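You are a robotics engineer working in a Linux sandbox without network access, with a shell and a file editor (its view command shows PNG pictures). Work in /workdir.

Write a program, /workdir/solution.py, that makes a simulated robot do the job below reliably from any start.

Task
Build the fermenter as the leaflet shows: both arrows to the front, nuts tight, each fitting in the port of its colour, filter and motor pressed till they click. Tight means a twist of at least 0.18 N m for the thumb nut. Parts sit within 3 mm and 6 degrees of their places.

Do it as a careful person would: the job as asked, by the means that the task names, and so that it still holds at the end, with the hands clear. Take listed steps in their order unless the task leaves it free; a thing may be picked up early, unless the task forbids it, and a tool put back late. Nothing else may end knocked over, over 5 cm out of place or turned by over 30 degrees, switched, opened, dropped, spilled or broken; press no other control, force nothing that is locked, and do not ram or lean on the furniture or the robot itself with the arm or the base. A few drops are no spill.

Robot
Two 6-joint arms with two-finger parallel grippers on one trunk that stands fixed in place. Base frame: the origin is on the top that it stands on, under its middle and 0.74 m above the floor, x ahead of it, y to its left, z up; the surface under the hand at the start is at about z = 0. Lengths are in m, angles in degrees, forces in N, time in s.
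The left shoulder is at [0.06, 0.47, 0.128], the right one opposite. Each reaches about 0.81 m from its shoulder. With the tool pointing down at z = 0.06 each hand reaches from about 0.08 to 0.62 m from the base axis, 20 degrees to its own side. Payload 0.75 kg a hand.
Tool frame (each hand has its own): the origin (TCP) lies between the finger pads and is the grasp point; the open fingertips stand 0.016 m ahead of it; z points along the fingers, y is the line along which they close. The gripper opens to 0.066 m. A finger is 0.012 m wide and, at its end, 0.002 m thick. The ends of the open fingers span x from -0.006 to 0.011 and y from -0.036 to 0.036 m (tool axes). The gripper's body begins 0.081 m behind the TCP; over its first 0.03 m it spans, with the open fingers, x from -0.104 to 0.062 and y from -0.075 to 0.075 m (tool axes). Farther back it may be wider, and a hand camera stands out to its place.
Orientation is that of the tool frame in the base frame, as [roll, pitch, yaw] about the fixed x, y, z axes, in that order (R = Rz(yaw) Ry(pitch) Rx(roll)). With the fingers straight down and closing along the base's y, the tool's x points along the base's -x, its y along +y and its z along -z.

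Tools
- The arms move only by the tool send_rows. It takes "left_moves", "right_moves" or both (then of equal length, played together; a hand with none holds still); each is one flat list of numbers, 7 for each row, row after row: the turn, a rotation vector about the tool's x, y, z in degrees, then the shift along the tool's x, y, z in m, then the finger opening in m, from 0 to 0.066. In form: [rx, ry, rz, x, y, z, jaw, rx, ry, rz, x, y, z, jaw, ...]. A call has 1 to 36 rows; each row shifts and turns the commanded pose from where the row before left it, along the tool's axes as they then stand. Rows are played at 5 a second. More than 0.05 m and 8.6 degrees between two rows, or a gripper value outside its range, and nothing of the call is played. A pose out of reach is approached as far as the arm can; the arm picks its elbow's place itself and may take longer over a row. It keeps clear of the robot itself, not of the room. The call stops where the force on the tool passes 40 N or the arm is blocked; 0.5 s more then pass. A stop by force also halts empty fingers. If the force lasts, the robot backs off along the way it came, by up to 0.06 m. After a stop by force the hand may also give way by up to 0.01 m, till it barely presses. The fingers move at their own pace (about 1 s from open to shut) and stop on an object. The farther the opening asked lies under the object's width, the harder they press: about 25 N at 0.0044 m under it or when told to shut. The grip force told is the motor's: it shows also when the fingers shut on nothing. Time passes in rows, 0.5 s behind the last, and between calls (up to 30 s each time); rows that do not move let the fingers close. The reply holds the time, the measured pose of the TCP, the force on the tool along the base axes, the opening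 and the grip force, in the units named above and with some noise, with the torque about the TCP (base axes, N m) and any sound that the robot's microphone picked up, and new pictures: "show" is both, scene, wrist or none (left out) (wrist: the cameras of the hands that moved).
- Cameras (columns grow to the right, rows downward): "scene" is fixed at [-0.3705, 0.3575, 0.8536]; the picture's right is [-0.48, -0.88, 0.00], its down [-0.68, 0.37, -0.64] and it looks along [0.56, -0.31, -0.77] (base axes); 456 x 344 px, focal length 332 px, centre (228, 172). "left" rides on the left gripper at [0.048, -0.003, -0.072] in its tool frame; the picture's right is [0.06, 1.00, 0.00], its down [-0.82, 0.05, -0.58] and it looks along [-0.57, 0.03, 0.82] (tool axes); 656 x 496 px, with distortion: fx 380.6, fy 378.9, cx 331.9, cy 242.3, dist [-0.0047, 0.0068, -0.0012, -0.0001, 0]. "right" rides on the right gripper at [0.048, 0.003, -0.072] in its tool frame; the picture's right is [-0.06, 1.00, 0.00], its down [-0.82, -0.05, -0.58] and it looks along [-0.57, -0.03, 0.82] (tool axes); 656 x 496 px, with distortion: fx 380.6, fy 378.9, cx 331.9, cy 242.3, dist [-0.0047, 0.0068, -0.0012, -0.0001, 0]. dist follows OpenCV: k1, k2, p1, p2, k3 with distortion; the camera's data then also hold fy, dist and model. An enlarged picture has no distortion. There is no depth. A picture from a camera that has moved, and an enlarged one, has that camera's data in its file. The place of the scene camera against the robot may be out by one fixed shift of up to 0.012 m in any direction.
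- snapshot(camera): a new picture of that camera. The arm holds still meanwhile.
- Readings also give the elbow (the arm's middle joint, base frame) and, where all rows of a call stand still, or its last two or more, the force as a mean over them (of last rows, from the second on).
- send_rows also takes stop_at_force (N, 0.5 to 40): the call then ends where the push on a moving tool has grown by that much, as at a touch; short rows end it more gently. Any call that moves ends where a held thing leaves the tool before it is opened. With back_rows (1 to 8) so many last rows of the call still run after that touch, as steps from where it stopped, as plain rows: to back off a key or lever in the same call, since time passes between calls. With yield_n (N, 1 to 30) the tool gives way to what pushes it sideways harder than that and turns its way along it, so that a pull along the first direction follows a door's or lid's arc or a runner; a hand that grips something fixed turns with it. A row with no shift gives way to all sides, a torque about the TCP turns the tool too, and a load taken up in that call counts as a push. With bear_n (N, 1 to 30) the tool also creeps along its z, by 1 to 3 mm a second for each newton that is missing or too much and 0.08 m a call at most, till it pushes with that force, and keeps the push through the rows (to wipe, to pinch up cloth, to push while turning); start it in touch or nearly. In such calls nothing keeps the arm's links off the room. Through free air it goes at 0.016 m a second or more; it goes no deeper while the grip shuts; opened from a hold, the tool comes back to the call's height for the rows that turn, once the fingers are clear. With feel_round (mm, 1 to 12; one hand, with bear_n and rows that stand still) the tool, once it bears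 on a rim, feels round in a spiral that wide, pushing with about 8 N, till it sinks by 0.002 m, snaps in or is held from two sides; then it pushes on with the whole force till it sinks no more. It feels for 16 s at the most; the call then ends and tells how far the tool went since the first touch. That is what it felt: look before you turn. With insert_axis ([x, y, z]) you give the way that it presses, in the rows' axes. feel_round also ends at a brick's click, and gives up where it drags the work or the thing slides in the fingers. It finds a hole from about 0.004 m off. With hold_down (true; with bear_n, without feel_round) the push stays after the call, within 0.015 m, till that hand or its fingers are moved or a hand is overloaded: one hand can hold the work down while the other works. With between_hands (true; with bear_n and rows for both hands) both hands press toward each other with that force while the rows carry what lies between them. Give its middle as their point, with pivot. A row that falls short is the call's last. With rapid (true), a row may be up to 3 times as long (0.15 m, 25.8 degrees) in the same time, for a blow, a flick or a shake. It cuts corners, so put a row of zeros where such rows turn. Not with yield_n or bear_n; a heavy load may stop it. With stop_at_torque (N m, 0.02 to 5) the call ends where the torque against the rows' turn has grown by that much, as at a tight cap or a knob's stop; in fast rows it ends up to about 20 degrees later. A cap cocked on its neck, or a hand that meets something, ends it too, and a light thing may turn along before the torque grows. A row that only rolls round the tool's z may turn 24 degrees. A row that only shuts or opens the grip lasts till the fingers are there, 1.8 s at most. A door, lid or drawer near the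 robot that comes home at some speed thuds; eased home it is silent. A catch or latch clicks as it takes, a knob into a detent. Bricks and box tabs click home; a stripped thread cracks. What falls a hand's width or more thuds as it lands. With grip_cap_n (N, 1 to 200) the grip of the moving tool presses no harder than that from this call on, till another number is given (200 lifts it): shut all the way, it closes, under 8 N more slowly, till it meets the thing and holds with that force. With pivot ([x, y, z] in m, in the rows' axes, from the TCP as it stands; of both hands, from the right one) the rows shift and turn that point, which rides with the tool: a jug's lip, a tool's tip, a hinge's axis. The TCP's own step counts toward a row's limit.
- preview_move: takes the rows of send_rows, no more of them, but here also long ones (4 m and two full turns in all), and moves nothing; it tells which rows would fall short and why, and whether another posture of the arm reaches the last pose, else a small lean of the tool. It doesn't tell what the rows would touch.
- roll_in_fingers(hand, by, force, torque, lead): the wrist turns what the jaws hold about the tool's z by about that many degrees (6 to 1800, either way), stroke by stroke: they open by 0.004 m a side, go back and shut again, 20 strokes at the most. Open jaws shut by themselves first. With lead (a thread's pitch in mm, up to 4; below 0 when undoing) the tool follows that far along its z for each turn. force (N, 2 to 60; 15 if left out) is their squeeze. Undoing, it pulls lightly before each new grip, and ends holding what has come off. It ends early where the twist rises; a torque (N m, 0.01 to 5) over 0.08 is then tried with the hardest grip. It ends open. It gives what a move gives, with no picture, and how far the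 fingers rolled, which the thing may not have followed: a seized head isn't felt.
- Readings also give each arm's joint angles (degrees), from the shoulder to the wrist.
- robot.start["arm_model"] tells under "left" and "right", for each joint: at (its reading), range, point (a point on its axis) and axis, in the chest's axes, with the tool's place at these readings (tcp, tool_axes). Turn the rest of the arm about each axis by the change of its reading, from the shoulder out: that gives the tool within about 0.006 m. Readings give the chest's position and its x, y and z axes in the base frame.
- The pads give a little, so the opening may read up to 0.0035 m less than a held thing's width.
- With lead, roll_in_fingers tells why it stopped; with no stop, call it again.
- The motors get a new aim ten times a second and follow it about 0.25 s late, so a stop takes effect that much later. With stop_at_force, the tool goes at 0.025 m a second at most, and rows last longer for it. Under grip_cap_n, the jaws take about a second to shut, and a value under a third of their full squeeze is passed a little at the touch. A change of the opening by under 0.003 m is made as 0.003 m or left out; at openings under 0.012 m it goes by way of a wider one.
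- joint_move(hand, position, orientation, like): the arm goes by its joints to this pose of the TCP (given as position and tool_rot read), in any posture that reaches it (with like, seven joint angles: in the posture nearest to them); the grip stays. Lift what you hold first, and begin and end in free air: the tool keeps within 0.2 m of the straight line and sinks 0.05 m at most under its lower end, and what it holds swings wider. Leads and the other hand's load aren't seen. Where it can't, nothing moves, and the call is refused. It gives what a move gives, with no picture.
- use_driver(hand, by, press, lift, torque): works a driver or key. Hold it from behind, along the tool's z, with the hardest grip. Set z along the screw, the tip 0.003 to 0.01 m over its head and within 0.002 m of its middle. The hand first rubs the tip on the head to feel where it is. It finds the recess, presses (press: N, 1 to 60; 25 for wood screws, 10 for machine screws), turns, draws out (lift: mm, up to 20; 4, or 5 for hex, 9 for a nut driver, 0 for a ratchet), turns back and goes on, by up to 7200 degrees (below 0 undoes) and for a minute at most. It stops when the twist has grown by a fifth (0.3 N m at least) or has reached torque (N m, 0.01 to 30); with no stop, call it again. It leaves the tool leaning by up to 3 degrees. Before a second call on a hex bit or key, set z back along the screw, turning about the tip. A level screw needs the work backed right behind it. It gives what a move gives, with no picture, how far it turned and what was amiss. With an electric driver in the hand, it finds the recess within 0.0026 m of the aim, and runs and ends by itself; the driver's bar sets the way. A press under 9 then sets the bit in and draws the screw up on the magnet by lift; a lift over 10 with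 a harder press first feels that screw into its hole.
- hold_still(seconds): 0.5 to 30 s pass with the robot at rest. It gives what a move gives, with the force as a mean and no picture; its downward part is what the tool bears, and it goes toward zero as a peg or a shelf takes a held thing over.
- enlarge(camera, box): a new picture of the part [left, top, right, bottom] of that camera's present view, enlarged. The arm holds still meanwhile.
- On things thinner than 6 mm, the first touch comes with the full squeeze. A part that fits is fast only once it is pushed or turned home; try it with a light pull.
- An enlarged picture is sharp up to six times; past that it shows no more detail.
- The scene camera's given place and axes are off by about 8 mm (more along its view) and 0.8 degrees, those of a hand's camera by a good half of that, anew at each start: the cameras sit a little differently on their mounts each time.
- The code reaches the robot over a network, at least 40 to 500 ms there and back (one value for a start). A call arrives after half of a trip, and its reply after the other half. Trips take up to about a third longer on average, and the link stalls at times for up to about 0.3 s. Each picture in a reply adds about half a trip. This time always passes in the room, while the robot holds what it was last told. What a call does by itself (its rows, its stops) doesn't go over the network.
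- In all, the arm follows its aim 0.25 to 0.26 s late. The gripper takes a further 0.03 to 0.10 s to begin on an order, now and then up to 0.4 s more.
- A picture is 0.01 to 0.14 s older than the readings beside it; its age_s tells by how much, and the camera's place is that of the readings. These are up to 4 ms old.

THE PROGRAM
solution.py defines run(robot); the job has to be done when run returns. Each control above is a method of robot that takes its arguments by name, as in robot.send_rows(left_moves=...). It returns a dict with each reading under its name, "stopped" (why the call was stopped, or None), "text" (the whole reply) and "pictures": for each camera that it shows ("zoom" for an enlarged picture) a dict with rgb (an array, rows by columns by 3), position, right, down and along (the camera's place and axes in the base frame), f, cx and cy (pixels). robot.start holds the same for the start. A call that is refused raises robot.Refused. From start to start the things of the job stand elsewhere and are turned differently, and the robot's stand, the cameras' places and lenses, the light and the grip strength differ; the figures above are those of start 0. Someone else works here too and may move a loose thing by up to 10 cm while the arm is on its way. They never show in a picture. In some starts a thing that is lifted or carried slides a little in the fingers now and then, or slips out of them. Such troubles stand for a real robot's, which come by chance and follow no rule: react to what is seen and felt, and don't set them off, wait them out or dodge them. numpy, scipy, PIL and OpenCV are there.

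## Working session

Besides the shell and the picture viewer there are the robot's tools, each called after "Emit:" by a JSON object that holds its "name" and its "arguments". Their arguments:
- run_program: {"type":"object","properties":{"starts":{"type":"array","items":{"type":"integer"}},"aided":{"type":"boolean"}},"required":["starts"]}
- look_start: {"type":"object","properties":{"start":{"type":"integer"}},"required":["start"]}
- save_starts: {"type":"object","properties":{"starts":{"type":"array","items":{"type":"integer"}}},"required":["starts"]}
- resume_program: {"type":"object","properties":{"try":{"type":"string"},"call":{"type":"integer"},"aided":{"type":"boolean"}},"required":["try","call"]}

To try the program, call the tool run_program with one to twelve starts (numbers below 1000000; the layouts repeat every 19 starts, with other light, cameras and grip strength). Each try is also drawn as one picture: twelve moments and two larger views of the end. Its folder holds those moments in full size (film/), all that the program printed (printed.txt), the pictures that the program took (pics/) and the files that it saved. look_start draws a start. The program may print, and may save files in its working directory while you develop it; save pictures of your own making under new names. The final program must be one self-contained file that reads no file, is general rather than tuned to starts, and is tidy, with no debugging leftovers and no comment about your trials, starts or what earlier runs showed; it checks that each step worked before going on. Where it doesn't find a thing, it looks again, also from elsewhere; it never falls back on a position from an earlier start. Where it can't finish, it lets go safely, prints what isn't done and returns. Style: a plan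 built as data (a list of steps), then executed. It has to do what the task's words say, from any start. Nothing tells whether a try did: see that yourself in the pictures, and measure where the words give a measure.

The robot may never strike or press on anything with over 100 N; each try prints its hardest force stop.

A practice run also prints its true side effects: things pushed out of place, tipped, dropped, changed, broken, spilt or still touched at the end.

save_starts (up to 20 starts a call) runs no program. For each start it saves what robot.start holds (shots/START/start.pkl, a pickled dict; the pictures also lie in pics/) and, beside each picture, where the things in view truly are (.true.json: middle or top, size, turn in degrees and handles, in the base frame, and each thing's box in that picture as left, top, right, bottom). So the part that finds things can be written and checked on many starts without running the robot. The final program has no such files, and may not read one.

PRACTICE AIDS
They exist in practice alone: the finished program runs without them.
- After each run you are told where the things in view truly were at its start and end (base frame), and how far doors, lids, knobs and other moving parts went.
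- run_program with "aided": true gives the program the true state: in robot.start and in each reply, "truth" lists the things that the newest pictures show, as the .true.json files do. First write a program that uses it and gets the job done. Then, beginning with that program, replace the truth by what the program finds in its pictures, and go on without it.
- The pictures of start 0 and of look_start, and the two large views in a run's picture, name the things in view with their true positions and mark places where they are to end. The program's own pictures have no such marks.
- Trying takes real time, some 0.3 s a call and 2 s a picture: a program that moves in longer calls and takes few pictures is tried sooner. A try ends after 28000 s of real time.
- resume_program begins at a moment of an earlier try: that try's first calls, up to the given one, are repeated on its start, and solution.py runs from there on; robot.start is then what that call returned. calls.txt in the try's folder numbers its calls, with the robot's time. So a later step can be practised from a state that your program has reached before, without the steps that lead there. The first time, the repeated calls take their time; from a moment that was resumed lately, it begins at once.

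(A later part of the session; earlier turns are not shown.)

```bash
cd /workdir && cat src/50_arm.py src/60_bench.py
```

```text
# ------------------------------------------------------------------- an arm


class Trouble(Exception):
    """A step did not go as it should."""


def eased(count):
    """Shares of a way, for so many rows, that start and end gently."""
    return (1 - np.cos(np.pi * np.arange(1, count + 1) / count)) / 2


def between(A, B, shares):
    """Poses on the straight way from A to B."""
    turn = rotvec(inv(A) @ B)
    return np.array([pose(A[:3, :3] @ rot(s * turn), A[:3, 3] + s * (B - A)[:3, 3]) for s in shares])


def steps_between(poses):
    """The turns (degrees) and shifts that lead from each pose to the next."""
    steps = inv(poses[:-1]) @ poses[1:]
    return np.c_[np.degrees(Rotation.from_matrix(steps[:, :3, :3]).as_rotvec()), steps[:, :3, 3]]


class Arm:
    """Brings one tool to true poses in spite of its joints' sag and friction."""

    SAG = np.array([0, -0.7, -0.5, 0, 0, 0])  # how far a joint's command lies from where it comes to
    FRICTION = np.array([0.04, 0.42, 0.2, 0.08, 0.1, 0.0])  # and how much further before it moves
    STIFFNESS = np.radians([43, 265, 227, 78, 37, 10])  # N m a degree

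    def __init__(self, robot, side):
        self.robot, self.side, self.jaw, self.heard = robot, side, OPEN, ""
        self.part, self.held = None, None  # the part in the fingers, and its pose in the tool frame
        self.shoulder = np.add(robot.start["chest position"], robot.start["arm_model"][side]["point"][1])
        self.read(robot.start)
        self.first_view = View(robot.start["pictures"][side])
        self.model = ArmModel(self.shoulder, inv(forward(self.shoulder, self.q)) @ self.first_view.told)
        self.sag, self.aim = self.SAG, self.q + self.SAG

    def read(self, reply):
        R = Rotation.from_euler("xyz", reply[self.side + "_tool_rot"], degrees=True).as_matrix()
        self.q = backward(self.shoulder, pose(R, reply[self.side + "_position"]))
        self.width = reply[self.side + "_width"]
        self.torque = np.array(reply[self.side + "_torque"])
        self.heard += str(reply.get("heard") or "")
        return reply

    def tool(self):
        return self.model.tool(self.q)

    def send(self, rows, **options):
        rows = np.c_[rows, np.full(len(rows), self.jaw)]
        reply = self.read(self.robot.send_rows(**{self.side + "_moves": rows.ravel().tolist()}, **options))
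        if reply["stopped"]:
            self.aim = self.q
        if self.part and self.width < 0.6 * self.part.radius:
            lost, self.part = self.part, None
            raise Trouble(f"the {lost.name} slipped from the fingers")
        return reply

    def grip(self, jaw, **options):
        self.jaw = min(jaw, OPEN)
        return self.send(np.zeros((1, 6)), **options)

    def roll(self, angle, **options):
        """Turns the tool about its own axis."""
        count = int(np.ceil(abs(angle) / 23 + 1e-6))
        self.aim = self.aim + (0, 0, 0, 0, 0, angle)
        return self.send(np.outer([1] * count + [0], (0, 0, angle / count, 0, 0, 0)), **options)

    def play(self, aims, **options):
        """Commands the joints to one aim after the other."""
        rows, self.aim = steps_between(forward(self.shoulder, np.vstack([self.aim, aims]))), aims[-1]
        for part in np.array_split(rows, int(np.ceil(len(rows) / 36))):
            reply = self.send(part, **options)
            if reply["stopped"]:
                break
        return reply

    def follow(self, postures, free=True, **options):
        """Leads the joints through postures; in free air it also learns their present sag."""
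        before, lead, aims, anchor = self.q, self.aim - self.q, [], self.q
        for posture in postures:
            moving = np.abs(posture - anchor) > 0.05
            lead = np.where(moving, self.sag + self.FRICTION * np.sign(posture - anchor), lead)
            anchor = np.where(moving, posture, anchor)
            aims.append(anchor + lead)
        reply = self.play(aims, **options)
        if free and not reply["stopped"]:
            lag, way = self.aim - self.q, np.sign(lead - self.sag)
            dragged = ((self.q - before) * way > 0.06) & (np.abs(self.q - before) < 8)
            self.sag = np.where(dragged, lag - way * self.FRICTION,
                                np.clip(self.sag, lag - self.FRICTION, lag + self.FRICTION))
        return reply

    def line(self, T, pace=0.012, **options):
        """Goes straight to a pose, at a mean of pace metres a row."""
        step = twist(inv(self.tool()) @ T)
        count = int(np.ceil(max(norm(step[3:]) / pace, np.degrees(norm(step[:3])) / 4, 1)))
        return self.follow(self.model.joints(between(self.tool(), T, [*eased(count), 1])), **options)

    def settle(self, T, tip=(0, 0, 0), within=0.0006):
        """Corrects until a point of the tool frame is where the pose T has it."""
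        for _ in range(2):
            if np.degrees(norm(rotvec(inv(T) @ self.tool()))) > 0.6:
                self.line(T)
        for _ in range(7):
            miss = apply(T, tip) - apply(self.tool(), tip)
            if norm(miss[:2]) < within and abs(miss[2]) < 0.002:
                return
            self.line(shift(*miss) @ self.tool())
        if norm(apply(T, tip) - apply(self.tool(), tip)) > 0.006:
            raise Trouble(f"the {self.side} arm does not get where it should")

    def press(self, force, point, rows=4):
        """Bears down with so many newtons at a point that rests on something."""
        torques = joint_twists(self.shoulder, self.q).T @ np.r_[np.cross(point, -force * Z), -force * Z]
        aim = self.q + self.sag + torques / self.STIFFNESS + self.FRICTION * np.tanh(torques)
        return self.play(self.aim + np.outer([*eased(rows), 1], aim - self.aim))


# ------------------------------------------------- the bench: seeing and moving


def levelled(T):
    """A pose with its axis set upright or flat, whichever is nearer."""
    axis = T[:3, 2]
    true = np.sign(axis[2]) * Z if abs(axis[2]) > 0.7 else axis * (1, 1, 0)
    return pose(swing(axis, true) @ T[:3, :3], T[:3, 3])


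class Bench:
    """Both arms, and what they know of the things on the table."""

    def __init__(self, robot):
        self.robot, self.things, self.last_seen = robot, inventory(), {}
        self.stock = [self.things[name] for name in SLOTS]  # the fittings that are still in the holder
        self.arms = [Arm(robot, side) for side in ("left", "right")]
        self.calibration = Calibration([arm.model for arm in self.arms])
        foot = turned((0, 0.025, 0.105), (0, 0.09, 0.075), (0, 0.16, 0.055))
        self.fixtures = [Thing("trunk", None, turned((0, 0.1, 0.052), (0, 1, 0.03)), T=pose())]
        self.fixtures += [Thing("foot", None, foot, T=shift(*arm.shoulder[:2])) for arm in self.arms]

    def partner(self, arm):
        return self.arms[1 - self.arms.index(arm)]

    # Seeing

    def look(self, arm, around=None, span=0.09):
        """A hand's picture; given a point, enlarged to what lies within span of it."""
        if around is None:
            view = View(self.robot.snapshot(camera=arm.side)["pictures"][arm.side])
        else:
            point, lens = apply(inv(arm.model.camera(arm.q)[0]), around), arm.first_view
            half = np.clip(span * lens.K[0, 0] / point[2] / lens.size[1], 0.1, 0.5) * lens.size
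            middle = np.clip(lens.project(point), half, lens.size - half)
            box = np.r_[middle - half, middle + half].astype(int).tolist()
            view = View(self.robot.enlarge(camera=arm.side, box=box)["pictures"]["zoom"])
        view.arm, view.width = arm, arm.width
        view.q = backward(arm.shoulder, view.told @ inv(arm.model.nominal_mount))
        return self.placed(view)

    def placed(self, view):
        """Brings a view's place and blind spots in line with what is now known of its arm."""
        view.place = view.arm.model.camera(view.q)[0]
        view.blind = finger_mask(view, view.arm.model.mount(), view.width)
        return view

    def screen(self, view, wanted):
        """Tells a view of all that may hide a wanted thing."""
        other, seen = self.partner(view.arm), [wanted] + self.stock * (wanted.name == "holder")
        solids = [(thing.bulk, thing.T) for thing in self.things.values() if thing not in seen and thing.T is not None]
        solids += [(arm.part.bulk, arm.tool() @ arm.held) for arm in self.arms if arm.part and arm.part not in seen]
        solids.append((hand_solid(other.width), other.tool()))
        view.screens = [(solid, inv(T) @ view.place) for solid, T in solids]

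    def learn_fingers(self, view):
        """Finds where the camera sits against the fingers."""
        shape, guess, doubt = finger_shape(view.width), inv(view.arm.model.nominal_mount), spread(0.35, 0.004)
        view.blind[:], view.screens = False, []
        rough = match(view, shape, [guess], doubt, 45)
        fit = refine(view, shape, guess, doubt, rough.T, (12, 8, 6, 4, 3, 2, 1.4, 1, 1))
        if fit.good(0.6):
            self.calibration.add_fingers(view.arm.model, fit)
        return fit

    def fit(self, view, thing, guesses, aside, yaw=1.0, up=0.0007, lean=0.3, reach=None):
        """Fits a thing that is at one of the guessed poses, give or take so many metres and degrees."""
        self.screen(view, thing)
        middle = shift(*np.mean(guesses, 0)[:3] @ (0, 0, thing.top / 2, 1))
        doubt = self.calibration.doubt(view.arm.model, view.q)
        doubt += carry(middle, spread(np.array([lean, lean, yaw]), np.array([aside, aside, up])))
        far = 2.5 * np.sqrt(np.linalg.eigvalsh(carry(inv(middle), doubt)[3:, 3:])[-1])
        reach = reach or np.clip(far * view.K[0, 0] / norm((middle - view.place)[:3, 3]), 6, 60)
        return match(view, thing.shape, inv(view.place) @ np.array(guesses), carry(inv(view.place), doubt), reach)

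    def note(self, view, thing, fit, landmark=False):
        """Takes a fit as a thing's place; a landmark also corrects the arms, and so all that they have seen."""
        self.last_seen[thing] = view.arm.model, view.q, fit.T
        if landmark:
            thing.mark = self.calibration.add_sighting(view.arm.model, view.q, thing.mark, fit)
        for other, (model, q, T) in self.last_seen.items():
            if other is thing or landmark and other.T is not None:
                other.T = levelled(model.camera(q)[0] @ T)
                for part in self.stock if other.name == "holder" else ():
                    part.T = other.T @ shift(*SLOTS[part.name], HOLDER_TOP)

    # Moving

    def carried(self, width, part, held):
        """The balls of a hand, with those of a part that has the pose held in it."""
        if part is None:
            return hand_balls(width)
        balls = part.bulk.balls()
        return np.vstack([hand_balls(width), np.c_[apply(held, balls[:, :3]), balls[:, 3]]])

    def clearance(self, arm, postures, carried, ignore=(), partner_at=()):
        """The least gap to anything, and to the other arm in some postures, for each posture."""
        centres, radii = arm_balls(arm.shoulder, postures + np.degrees(arm.model.errors[:6]), carried)
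        centres = apply(arm.model.base(), centres)
        gaps = centres[..., 2].copy()
        for thing in [*self.things.values(), *self.fixtures]:
            if thing.T is not None and thing not in ignore:
                first = 10 if thing in self.fixtures[1:] else 0
                distance = thing.bulk.distance(apply(inv(thing.T), centres[:, first:]))
                gaps[:, first:] = np.minimum(gaps[:, first:], distance)
        for q in partner_at:
            others, sizes = arm_balls(self.partner(arm).shoulder, q[None], ROUGH_HAND)
            gaps = np.minimum(gaps, (norm(centres[:, :, None] - others[0], axis=-1) - sizes - 0.02).min(-1))
        return (gaps - radii).min(1)

    def strain(self, arm, poses, carried, ignore=(), partner_at=(), least=0.001):
        """How ill each tool pose suits an arm: infinite where it can't be taken."""
        q = arm.model.joints(poses)
        slack = np.minimum(q - JOINT_LOW, JOINT_HIGH - q).min(1)
        tips, body = (norm((poses @ (0, 0, z, 1))[:, :2] - arm.shoulder[:2], axis=1) for z in (0, -0.093))
        able = (slack > 0) & (tips > 0.128) & (body > 0.138 + 0.06 * np.minimum(np.abs(q[:, 5]) / 90, 1))
        cost = np.full(len(q), np.inf)
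        if able.any():
            q, gap = q[able], self.clearance(arm, q[able], carried, ignore, partner_at)
            cost[able] = np.where(gap < least, np.inf, 0.006 / np.clip(gap, 0.001, 0.02))
            cost[able] += 6 / np.clip(slack[able] + 3, 3, 20) + (q[:, 3] / 50) ** 2 + (q[:, 5] / 150) ** 2
        return cost

    def route(self, arm, goal):
        """Corner postures of a clear way to the posture goal."""
        carried, other = self.carried(max(arm.width, arm.jaw), arm.part, arm.held), [self.partner(arm).q]
        ends = np.array([arm.q, goal])
        end_gaps = self.clearance(arm, ends, carried, (), other) - 0.0015
        end_points = forward(arm.shoulder, ends)[:, :3, 3]

        def length(a, b):
            return norm((a - b) * (1, 1.2, 0.8, 0.5, 0.5, 0.3))

        def clear(a, b, margin, ramp):
            way = np.linspace(a, b, 2 + int(length(a, b) / 1.5))
            gone = norm(forward(arm.shoulder, way)[:, None, :3, 3] - end_points, axis=-1)
            needed = np.minimum(margin, (end_gaps + ramp * gone).min(1))
            return np.all(self.clearance(arm, way, carried, (), other) >= needed)

        def raised(q):
            T, outward = forward(arm.shoulder, q), rz(q[0])[:, 0]
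            poses = [shift(*(up * Z + out * outward)) @ T for up in (0.03, 0.07, 0.12, 0.18, 0.25)
                     for out in (0, -0.05, -0.13, 0.05)]
            lifted = [q - (0, angle, 0, 0, 0, 0) for angle in (5, 12, 20)]
            return [p for p in [*backward(arm.shoulder, np.array(poses)), *lifted]
                    if np.all((p > JOINT_LOW) & (p < JOINT_HIGH))]

        for rule in ((0.025, 0.3), (0.015, 0.1), (0.005, 0.0)):
            if clear(*ends, *rule):
                return [goal]
            outs, ins = ([q] + [p for p in raised(q) if clear(q, p, *rule)] for q in ends)
            pairs = sorted(((a, b) for a in outs for b in ins),
                           key=lambda pair: length(ends[0], pair[0]) + length(*pair) + length(pair[1], goal))
            for a, b in pairs[::1 + len(pairs) // 120]:
                if clear(a, b, *rule):
                    return [a, b, goal]
        raise Trouble(f"the {arm.side} arm has no clear way")

    def travel(self, arm, T):
        """Brings the tool to a pose by a way that keeps clear of everything."""
        start, postures = arm.q, []
        for corner in self.route(arm, arm.model.joints(T)):
            steps = steps_between(forward(arm.shoulder, np.linspace(start, corner, 11)))
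            count = 10 * max(norm(steps[:, :3], axis=1).max() / 4.8, norm(steps[:, 3:], axis=1).max() / 0.025)
            postures += list(start + np.outer(eased(int(np.ceil(count))), corner - start))
            start = corner
        arm.aim, arm.sag = arm.aim - arm.sag + arm.SAG, arm.SAG
        stopped = arm.follow(postures + [start])["stopped"]
        if stopped:
            raise Trouble(f"the {arm.side} arm was stopped: {stopped}")

    def lookout(self, arm, inward, reach=0.19):
        """A pose high over the table, turned so many degrees toward the other arm."""
        turn = rz(-inward * np.sign(arm.shoulder[1]))
        return pose(turn @ ry(190), arm.shoulder + turn @ (reach, 0, 0.19))

    def park(self, arm):
        home = self.lookout(arm, 0) @ pose(ry(-10))
        if norm(arm.tool()[:3, 3] - home[:3, 3]) > 0.06:
            self.travel(arm, home)

    def viewpoint(self, arm, point, distance, avoid=()):
        """A tool pose from which the camera sees a point, from another side than the poses in avoid."""
        aim = arm.model.mount() @ pose(rx(8)) @ shift(z=distance)
        poses = np.array([pose(rz(spin) @ ry(180 - tilt), point) @ shift(*-aim[:3, 3])
                          for spin in range(0, 360, 15) for tilt in (-20, -10, 0, 10, 20, 30)])
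        cost = self.strain(arm, poses, hand_balls(OPEN), least=0.02) + 4 * (1 + poses[:, 2, 2])
        for other in avoid:
            cost += 0.1 / (0.01 + norm(poses[:, :3, 0] - other[:3, 0], axis=1) ** 2 / 4)
        if np.isinf(cost.min()):
            raise Trouble(f"the {arm.side} hand has no place to look from")
        return poses[np.argmin(cost)]

    def watchpoint(self, arm, point, along, partner_at):
        """A tool pose from which the camera sees a point from the side, best along a given line."""
        aims = [apply(arm.model.mount() @ pose(rx(-10)), distance * Z) for distance in (0.25, 0.31, 0.38)]
        poses = np.array([pose(rz(spin) @ ry(180 - tilt), point) @ shift(*-aim)
                          for spin in range(0, 360, 10) for tilt in (5, 15, 25) for aim in aims])
        sight = unit((poses @ arm.model.mount())[:, :3, 3] - point)
        cost = self.strain(arm, poses, hand_balls(OPEN), (), partner_at, 0.03) + 4 * (1 - (sight @ along) ** 2)
        cost += 2 * norm(poses[:, :3, 3] - point, axis=1) + norm(poses - arm.tool(), axis=(1, 2)) / 2
        return poses[np.argmin(cost)] if np.isfinite(cost.min()) else None
```

```bash
cd /workdir && cat src/63_seed.py src/65_find.py src/80_plan.py
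```

```text
# ------------------------------------------------------------ finding things

CELL = 0.002
TABLE = np.stack(np.meshgrid(np.arange(-0.14, 0.6, CELL), np.arange(-0.7, 0.7, CELL), 0), -1)[:, :, 0]


def plan_view(view, z):
    """A picture's colours on a grid over the table at height z, and which cells it shows."""
    points = apply(inv(view.place), TABLE + z * Z)
    pixels = view.project(points)
    shown = view.shows(pixels) & (points[..., 2] > 0.02) & (points[..., 2] < 0.75)
    return cv2.remap(view.lab, pixels.astype(np.float32), None, cv2.INTER_LINEAR), shown


def peaks(score, z, least, count):
    cells = np.argwhere((score >= cv2.dilate(score, np.ones((13, 13)))) & (score > least))
    return [TABLE[i, j] + z * Z for i, j in sorted(cells, key=lambda cell: -score[tuple(cell)])[:count]]


def rings(view, z, radii):
    """The likeliest middles of level circles of these radii at height z."""
    lab, shown = plan_view(view, z)
    light = cv2.GaussianBlur(lab[..., 0], (0, 0), 0.7)
    slope = (cv2.Sobel(light, -1, 1, 0) + 1j * cv2.Sobel(light, -1, 0, 1)) / 8
    edges = slope ** 2 / (np.abs(slope) ** 2 + 1.5 ** 2) * cv2.erode(shown.astype(np.uint8), np.ones((5, 5)))
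    line = CELL * np.arange(-35, 36)
    out = line + 1j * line[:, None]
    band = sum(np.exp(-0.5 * ((np.abs(out) - radius) / 0.0025) ** 2) for radius in radii)
    ring = band * np.exp(2j * np.angle(out)) / band.sum()
    return peaks(cv2.filter2D(edges.real, -1, ring.real) + cv2.filter2D(edges.imag, -1, ring.imag), z, 0.15, 3)


def corners(view, z):
    """Poses at the ends of long level edges: x runs along the edge, y points to its brighter side."""
    lines = cv2.createLineSegmentDetector().detect((2.55 * view.lab[..., 0]).astype(np.uint8))[0]
    for ends in np.reshape([] if lines is None else lines, (-1, 2, 2)):
        a, b = view.ground(ends, z)
        if norm(ends[0] - ends[1]) > 50 and view.shows(ends.mean(0)) and 0.06 < norm(b - a) < 0.5:
            yield pose(rz(heading(b - a)), a), pose(rz(heading(b - a)), b)


def spun(rest, tag, point, yaws):
    """A resting pose at each yaw, with its point tag always over the given point."""
    return np.array([pose(rz(yaw), point * (1, 1, 0)) @ shift(*-apply(rest, tag)[:2]) @ rest for yaw in yaws])


def by_colour(view, rest, tags, yaws=range(0, 360, 6)):
    """Groups of poses that bring most of a resting thing's tags (colour: point) onto patches of their colours."""
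    z = np.mean(apply(rest, list(tags.values()))[:, 2])
    lab, shown = plan_view(view, z)
    tint, patches = lab - np.median(view.lab[~view.blind][::50], axis=0), []
    for colour in tags:
        key = np.float32(KEYS[colour])
        along = tint @ key
        purity = np.maximum(along - norm((tint - along[..., None] * key)[..., 1:], axis=-1), 0) * shown
        patches.append(cv2.GaussianBlur(purity, (0, 0), 4) - cv2.blur(purity, (41, 41)))
    for tag, patch in zip(tags.values(), patches):
        for point in filter(view.sees, peaks(patch, z, 2, 8)):
            poses = spun(rest, tag, point, yaws)
            cells = [((poses @ (*other, 1))[:, 1::-1] - TABLE[0, 0, 1::-1]).T / CELL for other in tags.values()]
            agreeing = sum(map_coordinates(other, at, order=0) > 2 for other, at in zip(patches, cells))
            if agreeing.max() > len(tags) / 2:
                yield poses[agreeing == agreeing.max()]


def guesses(view, thing, stock):
    """Groups of poses that a thing may have, going by one feature of a picture each."""
    name = thing.name
    if name == "leaflet":
        poses = [end @ shift(x, 0.1, -0.007) for ends in corners(view, 0.007) for end, x in zip(ends, (0.21, -0.21))]
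        return [poses] if poses else []
    if name == "stand":
        return [spun(pose(), RIM * Z, point, range(0, 180, 6)) for point in rings(view, RIM, (0.06, 0.049))]
    if name == "shaft":
        return [[shift(*point[:2])] for point in rings(view, 0.004, (0.047, 0.040))]
    if name == "holder":
        return by_colour(view, pose(), {COLOURS[part.name]: (*SLOTS[part.name], HOLDER_TOP + 0.02) for part in stock})
    if name == "plate":
        return by_colour(view, pose(), {colour: (*at, PLATE_TOP) for colour, at in PORTS.items() if colour != "dark"})
    if name in NUTS:
        return by_colour(view, pose(), {"brass": 0.012 * Z}, [0])
    return by_colour(view, pose(ry(90), thing.radius * Z), {COLOURS[name]: 0.05 * Z})


class Finder(Bench):
    """Finds the things on the table, and calibrates the arms on them."""

    SWEEPS = [(0.19, (15, 45, 75, 100)), (0.31, (85, 60, 35, 10)), (0.15, (-25, 20, 65, 110))]  # reach and turns

    def sweep(self, arm, reach, turns):
        self.park(self.partner(arm))
        for inward in turns:
            self.travel(arm, self.lookout(arm, inward, reach))
            yield self.look(arm)

    def spot(self, view, thing):
        """Searches a whole picture for a thing."""
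        self.screen(self.placed(view), thing)
        fits = [self.fit(view, thing, poses, 0.006, 6, reach=6) for poses in guesses(view, thing, self.stock)]
        best = max(fits, key=lambda fit: fit.merit, default=Fit(pose()))
        if thing.name == "stand" and best.good():
            both_ways = [self.fit(view, thing, [view.place @ best.T @ pose(rz(yaw))], 0.001, reach=1) for yaw in (0, 180)]
            best = max(both_ways, key=lambda fit: fit.merit)
        return best

    def locate(self, views, thing, landmark=False):
        """Notes a thing from the view that shows it best; tells whether any does."""
        view, fit = max(((view, self.spot(view, thing)) for view in views), key=lambda pair: pair[1].merit)
        found = fit.good(0.6, 110 if landmark or thing.name == "leaflet" else 45)
        if found:
            self.note(view, thing, fit, landmark)
        return found

    def sight_landmark(self, arm, thing):
        """Looks at a thing from two sides, which tells the arm's errors."""
        self.park(self.partner(arm))
        used, sightings = [], 0
        while sightings < 2 and len(used) < 4:
            used.append(self.viewpoint(arm, apply(thing.T, 0.7 * thing.top * Z), 0.2 + 0.5 * thing.top, used))
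            self.travel(arm, used[-1])
            sightings += self.locate([self.look(arm)], thing, landmark=True)
        if not sightings:
            thing.T = None
            raise Trouble(f"the {thing.name} is not where it seemed to be")

    def survey(self):
        """Finds every thing, and what is wrong with the arms' readings."""
        landmarks = [self.things[name] for name in ("plate", "holder", "stand")]
        others = [thing for thing in self.things.values() if thing not in landmarks + self.stock]
        for reach, turns in self.SWEEPS:
            views = []
            for arm in self.arms:
                views += self.sweep(arm, reach, turns)
                self.learn_fingers(views[-2])
                for thing in landmarks:
                    self.locate(views[-len(turns):], thing, landmark=True)
            for thing in others:
                if thing.T is None:
                    self.locate(views, thing)
            missing = [thing.name for thing in landmarks + others if thing.T is None]
            if not missing:
                break
        if set(missing) - {"leaflet"}:
            raise Trouble("not found: " + ", ".join(missing))
        (left, right), (plate, holder, stand) = self.arms, landmarks
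        for arm, thing in ((right, stand), (right, holder), (left, plate), (left, stand)):
            self.sight_landmark(arm, thing)

    def find(self, thing):
        for reach, turns in self.SWEEPS:
            for arm in self.arms:
                if any(self.locate([view], thing) for view in self.sweep(arm, reach, turns)):
                    return
        raise Trouble(f"the {thing.name} is nowhere to be seen")


# ------------------------------------------------------------------ the plan

SEATS = {
    "shaft": Seat("stand", (0, 0, VESSEL_FLOOR), (RIM - VESSEL_FLOOR,)),
    "plate": Seat("stand", (0, 0, RIM), (VESSEL_FLOOR + SHAFT_TOP - RIM, STUD_TOP - RIM), keyed=True),
    **{nut: Seat("plate", (x, 0, PLATE_TOP), (STUD_TOP - RIM - PLATE_TOP,), proud=0.006)
       for nut, x in zip(NUTS, (-STUD_OUT, STUD_OUT))},
    **{name: Seat("plate", (*PORTS.get(name, PORTS["dark"]), PLATE_TOP), (length,), watched=True)
       for name, (length, _) in RODS.items()},
    "filter": Seat("plate", (*PORTS["green"], PLATE_TOP + CAP_TOP), (0.010,), proud=0.002, watched=True),
    "motor": Seat("plate", (0, 0, BOSS_TOP - 0.010), (0.048, 0.010), proud=0.002, watched=True),
}

PLAN = [
    ("survey", None),
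    ("place", "shaft"),
    ("place", "plate"),
    ("place", "first nut"),
    ("tighten", "first nut"),
    ("place", "second nut"),
    ("tighten", "second nut"),
    ("place", "yellow"),
    ("place", "blue"),
    ("place", "red"),
    ("place", "green"),
    ("place", "condenser"),
    ("place", "filter"),
    ("click", "filter"),
    ("place", "motor"),
    ("click", "motor"),
    ("stand_back", None),
]


def perform(builder, skill, name):
    """Tries one step of the plan until it has worked, a few times at most."""
    for attempt in range(5):
        try:
            if attempt:
                builder.recover()
            getattr(builder, skill)(*((builder.things[name], SEATS[name]) if name else ()))
            return True
        except (Trouble, builder.robot.Refused) as trouble:
            print(f"{skill} {name or ''}: {trouble}")
    return False


def run(robot):
    builder = Builder(robot)
    for index, step in enumerate(PLAN):
        if not perform(builder, *step):
            perform(builder, "stand_back", None)
            print("Not done:", ", ".join(f"{skill} {name}" for skill, name in PLAN[index:] if name))
            return
    print("The fermenter is built.")
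```

```bash
cd /workdir && cat src/70_job.py
```

```text
# ---------------------------------------------------------------- the skills

FINGERTIP = np.array([0.004, 0, 0.016])
BACKED_OFF = shift(0.015, 0, -0.075)  # from a grip to where the camera sees the part well
SLIDE = spread(np.array([0.5, 3, 0.5]), np.array([0.003, 0.0007, 0.003]))  # of a part between the pads
TIGHT = 0.35  # N m as read at the wrist, whose own friction is part of it


class Seat(NamedTuple):
    """Where a part belongs on its host."""

    host: str
    point: tuple
    mouths: tuple  # the heights over that point at which the part enters something
    proud: float = 0.0  # how far it stands out until it is screwed or pressed home
    keyed: bool = False  # whether it must be turned like its host
    watched: bool = False  # whether the other hand looks on from the side


class Builder(Finder):
    """The steps of the build."""

    def seat_pose(self, seat, height=0.0):
        return self.things[seat.host].T @ shift(*seat.point) @ shift(z=height)

    # Choosing a grip

    def grip_costs(self, arm, part, T, rise, play):
        """The strain of each grip on a part at T, with so much play between the open fingers."""
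        grips, hand = part.grips().reshape(-1, 4, 4), hand_balls(2 * part.radius + play)
        own = hand[:, :3] @ np.swapaxes(grips[:, :3, :3], 1, 2) + grips[:, None, :3, 3]
        cost = np.where((part.bulk.distance(own) - hand[:, 3]).min(1) > 0.001, 0, np.inf)
        for poses in (T @ grips, shift(z=rise) @ T @ grips):
            able = np.isfinite(cost)
            if able.any():
                cost[able] += self.strain(arm, poses[able], hand, [part])
        return cost.reshape(len(TILTS), len(SPINS))

    def best_way(self, part, start, goal, rise, keyed):
        """The cost, arm and grips (to take and to leave) that best bring a part from start to goal."""
        ways, grips = [], part.grips()
        for arm in self.arms:
            take = self.grip_costs(arm, part, start, 0.04 - part.tip, 0.016)
            leave = self.grip_costs(arm, part, goal, rise, 0.008)
            cost = take[:, :, None] + 1.5 * leave[:, None, :] + (TILTS[:, None, None] / 15) ** 2
            if keyed:
                cost = np.where(np.eye(len(SPINS)), cost, np.inf)
            tilt, i, j = np.unravel_index(np.argmin(cost), cost.shape)
            ways.append((cost[tilt, i, j], arm, grips[tilt, i], grips[tilt, j]))
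        return min(ways, key=lambda way: way[0])

    # Taking

    def sight(self, arm, part):
        """Measures a loose part from close by."""
        view, thing = self.look(arm), self.things["holder"] if part in self.stock else part
        fit = self.fit(view, thing, [thing.T], 0.005, 2)
        if not fit.good():
            thing.T = None
            raise Trouble(f"the {thing.name} is not where it was")
        self.note(view, thing, fit)
        if thing is not part:
            fit = self.fit(view, part, [part.T], 0.001)
            if fit.good():
                self.note(view, part, fit)

    def pick(self, arm, part, take, leave):
        self.park(self.partner(arm))
        arm.jaw = OPEN
        self.travel(arm, part.T @ take @ BACKED_OFF)
        self.sight(arm, part)
        short = shift(z=part.hold - part.top - 0.016)
        arm.line(part.T @ take @ short)
        self.sight(arm, part)
        arm.jaw = 2 * part.radius + 0.016
        arm.settle(part.T @ take @ short, PAD, 0.0015)
        arm.line(part.T @ take, 0.006)
        arm.settle(part.T @ take, PAD)
        arm.grip(0, grip_cap_n=200)
        if abs(arm.width + 0.001 - 2 * part.radius) > 0.004:
            raise Trouble(f"the fingers missed the {part.name}")
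        arm.part, arm.held = part, inv(arm.tool()) @ part.T @ take @ inv(leave)
        arm.source, part.T = arm.tool() @ arm.held, None
        if part in self.stock:
            self.stock.remove(part)
            self.things["holder"].shape = holder_shape([other.name for other in self.stock])
        arm.line(shift(z=0.04 - part.tip) @ arm.tool(), 0.008)

    # Putting

    def post_watcher(self, arm, seat, poses):
        """Sends the other hand to where it sees the seat, clear of the given poses of this one."""
        other, postures = self.partner(arm), [arm.q, *arm.model.joints(np.array(poses))]
        T = self.watchpoint(other, self.seat_pose(seat, 0.04)[:3, 3], poses[0][:3, 1], postures)
        if T is not None:
            other.jaw = OPEN
            self.travel(other, T)

    def side_view(self, arm, seat, height):
        """The other hand's picture of a seat and of so much above it, placed by the host in it."""
        host, middle = self.things[seat.host], self.seat_pose(seat, (height - seat.point[2]) / 2)[:3, 3]
        view = self.look(self.partner(arm), middle, 0.085)
        fit = self.fit(view, host, [host.T], 0.0015, 0.3, 0.0015, 0.1)
        if fit.good(0.4, 60):
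            view.place = host.T @ inv(fit.T)
        return view

    def fit_in_hand(self, view, arm):
        """Finds how the part sits between the pads, where it may have slid, swung or turned."""
        pads, held = inv(view.place) @ arm.tool() @ shift(*PAD), shift(*-PAD) @ arm.held
        reach = min(0.008 * view.K[0, 0] / norm(pads[:3, 3]), 40)
        doubt = carry(pads, SLIDE) + carry(pads @ held, spread(3 * Z, 0))
        yaws = range(-18, 19, 6) if arm.part.name == "plate" else [0]
        self.screen(view, arm.part)
        fit = match(view, arm.part.shape, [pads @ held], doubt, reach)
        if not fit.good(0.75):
            swung = [pads @ pose(ry(angle)) @ held @ pose(rz(yaw)) for angle in range(-15, 16, 3) for yaw in yaws]
            other = match(view, arm.part.shape, swung, doubt, reach)
            fit = other if other.merit > 1.3 * fit.merit else fit
        if fit.good():
            arm.held = shift(*PAD) @ inv(pads) @ fit.T
        return fit

    def measure(self, arm, seat):
        """Finds the host under the hand, and the part in it."""
        view, host = self.look(arm), self.things[seat.host]
        fit = self.fit(view, host, [host.T], 0.001, 0.3)
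        if fit.good(0.6, 80):
            self.note(view, host, fit)
        if not (seat.watched and self.fit_in_hand(self.side_view(arm, seat, seat.mouths[0] + 0.04), arm).good()):
            self.fit_in_hand(view, arm)

    def lower(self, arm, goal, mouths=(), proud=0.0):
        """Lowers the part through each mouth till it rests; tells whether it got there."""
        T, tip = goal @ inv(arm.held), apply(arm.held, arm.part.tip * Z)

        def height():
            return apply(arm.tool(), tip)[2] - apply(T, tip)[2]

        def sinks_under(limit, forces):
            for force in forces:
                if height() > limit:
                    arm.press(force, apply(arm.tool(), tip))
            return height() <= limit

        for mouth in mouths:
            arm.line(shift(z=mouth + 0.007) @ T, 0.006)
            arm.settle(shift(z=mouth + 0.006) @ T, tip)
            arm.line(shift(z=mouth - 0.01) @ T, 0.005, free=False)
            if not sinks_under(max(mouth - 0.005, (mouth + proud) / 2), (7, 10)):
                return False
        if height() > proud + 0.003:
            arm.line(shift(z=proud + 0.002) @ T, 0.008, free=False)
        arm.press(5, apply(arm.tool(), tip))
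        return sinks_under(proud + 0.0025, (8, 10, 12, 14))

    def insert(self, arm, seat):
        over = seat.mouths[0] + 0.02
        poses = [self.seat_pose(seat, height) @ inv(arm.held) for height in (over, 0)]
        self.park(self.partner(arm))
        self.travel(arm, poses[0])
        if seat.watched:
            self.post_watcher(arm, seat, poses)
        for offset in ((0, 0), (0, 0), (0, 0.0013), (0, -0.0013), (0.0013, 0), (-0.0013, 0)):
            self.measure(arm, seat)
            aside = shift(*(arm.tool()[:2, :2] @ offset))
            if self.lower(arm, aside @ self.seat_pose(seat), seat.mouths, seat.proud):
                return
            arm.line(self.seat_pose(seat, over) @ inv(arm.held), 0.008)
        raise Trouble(f"the {arm.part.name} does not go into its seat")

    def release(self, arm):
        part = arm.part
        arm.press(0, arm.tool()[:3, 3])
        arm.part, part.T = None, levelled(arm.tool() @ arm.held)
        arm.grip(2 * part.radius + 0.009)
        arm.line(shift(z=part.top - part.hold + 0.035) @ arm.tool(), 0.008)
        arm.grip(OPEN)

    def confirm(self, arm, part, seat, height):
        """Sees that a part stands so high over its seat."""
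        view = self.side_view(arm, seat, part.top) if seat.watched else self.look(arm)
        T = self.seat_pose(seat, height)
        fit = self.fit(view, part, [T], 0.001, 1, 0.003, 1)
        part.T, part.built = T, True

    def place(self, part, seat):
        """Brings a loose part into its seat."""
        arm = next((arm for arm in self.arms if arm.part is part), None)
        if arm is None:
            thing = self.things["holder"] if part in self.stock else part
            if thing.T is None:
                self.find(thing)
            cost, arm, take, leave = self.best_way(part, part.T, self.seat_pose(seat, seat.proud),
                                                   seat.mouths[0] + 0.02, seat.keyed)
            if not np.isfinite(cost):
                raise Trouble(f"no grip suits the {part.name}")
            self.pick(arm, part, take, leave)
        arm.heard = ""
        self.insert(arm, seat)
        self.release(arm)
        part.clicked = "snap" in arm.heard
        self.confirm(arm, part, seat, seat.proud)

    # Making fast

    def upright_poses(self, arm, point, on_tool):
        """Poses with the fingers straight down and on_tool at a point, for each roll of the wrist."""
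        T = pose(rz(heading(point - arm.shoulder)) @ ry(180), point)
        return np.array([T @ pose(rz(roll)) @ shift(*-on_tool) for roll in range(-150, 151, 10)])

    def best_stroke(self, nut, point):
        """The arm, first pose and angle of the longest clear turn of the wrist about a nut."""
        strokes = []
        for arm in self.arms:
            poses = self.upright_poses(arm, point, PAD)
            cost = np.r_[self.strain(arm, poses, hand_balls(0.038), [nut], least=0.003), np.inf]
            for first in np.flatnonzero(np.isfinite(cost)):
                count = np.argmin(np.isfinite(cost[first:]))
                strokes.append((count - 4 * cost[first:first + count].mean(), arm, poses[first], 10 * (count - 1)))
        if not strokes:
            raise Trouble(f"no hand gets at the {nut.name}")
        return max(strokes, key=lambda stroke: stroke[0])[1:]

    def wring(self, arm):
        """Turns on in small steps; tells whether the twist got up to tight."""
        twists = [0]
        for _ in range(16):
            arm.roll(2.5)
            twists.append(-arm.torque @ forward(arm.shoulder, arm.q)[:3, 2])
            if np.mean(twists[-2:]) > TIGHT:
                return True
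        return np.mean(twists[-6:]) > 0.75 * TIGHT

    def tighten(self, nut, seat):
        """Runs a nut down with a light grip, then tightens it with a hard one."""
        arm, T, angle = self.best_stroke(nut, self.seat_pose(seat, nut.hold)[:3, 3])
        self.park(self.partner(arm))
        arm.jaw = OPEN
        self.travel(arm, shift(z=0.035) @ T)
        view = self.look(arm)
        fit = self.fit(view, nut, [nut.T], 0.001, up=0.002)
        arm.jaw, snug, tight = 0.038, False, False
        for _ in range(4 + int(2500 / angle)):
            arm.line(T, 0.006)
            arm.settle(T, PAD, 0.001)
            arm.grip(0, grip_cap_n=200 if snug else 10)
            if arm.width < 1.5 * nut.radius:
                break
            if snug:
                tight, snug = self.wring(arm), False
            else:
                snug = arm.roll(angle, stop_at_torque=0.1)["stopped"]
            arm.press(0, T[:3, 3], 1)
            arm.grip(0.038, grip_cap_n=200)
            if tight:
                break
            arm.roll(arm.model.joints(T)[5] - arm.q[5])
        arm.line(shift(z=0.04) @ arm.tool(), 0.008)
        arm.grip(OPEN)
        if not tight:
            raise Trouble(f"the {nut.name} does not get tight")
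        self.confirm(arm, nut, seat, 0)

    def click(self, part, seat):
        """Presses on a part's top with the fingertips, harder and harder, till it clicks."""
        if part.clicked:
            return
        face, width = (FILTER_TOP, 0.014) if part.name == "filter" else (MOTOR_TOP, 0.021)
        point, choices = self.seat_pose(seat, seat.proud + face)[:3, 3], []
        for arm in self.arms:
            poses = self.upright_poses(arm, point, FINGERTIP)
            cost = sum(self.strain(arm, shift(z=z) @ poses, hand_balls(width), [part]) for z in (-0.003, 0.03))
            choices.append((cost.min(), arm, poses[np.argmin(cost)]))
        _, arm, T = min(choices, key=lambda choice: choice[0])
        self.park(self.partner(arm))
        arm.jaw, arm.heard = width, ""
        self.travel(arm, shift(z=0.03) @ T)
        self.post_watcher(arm, seat, [T])
        arm.settle(shift(z=0.016) @ T, FINGERTIP)
        arm.line(T, 0.005, free=False)
        for force in range(6, 39, 4):
            if arm.press(force, point)["stopped"] or "snap" in arm.heard:
                break
        arm.press(0, point)
        arm.line(shift(z=0.045) @ arm.tool(), 0.008)
        part.clicked = "snap" in arm.heard
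        if not part.clicked:
            raise Trouble(f"the {part.name} did not click")
        self.confirm(arm, part, seat, 0)

    def recover(self):
        for arm in self.arms:
            if not arm.part and arm.tool()[2, 3] < 0.25:
                arm.grip(arm.width + 0.012)
                arm.line(shift(z=0.05) @ arm.tool())

    def stand_back(self):
        for arm in self.arms:
            self.park(arm)
```

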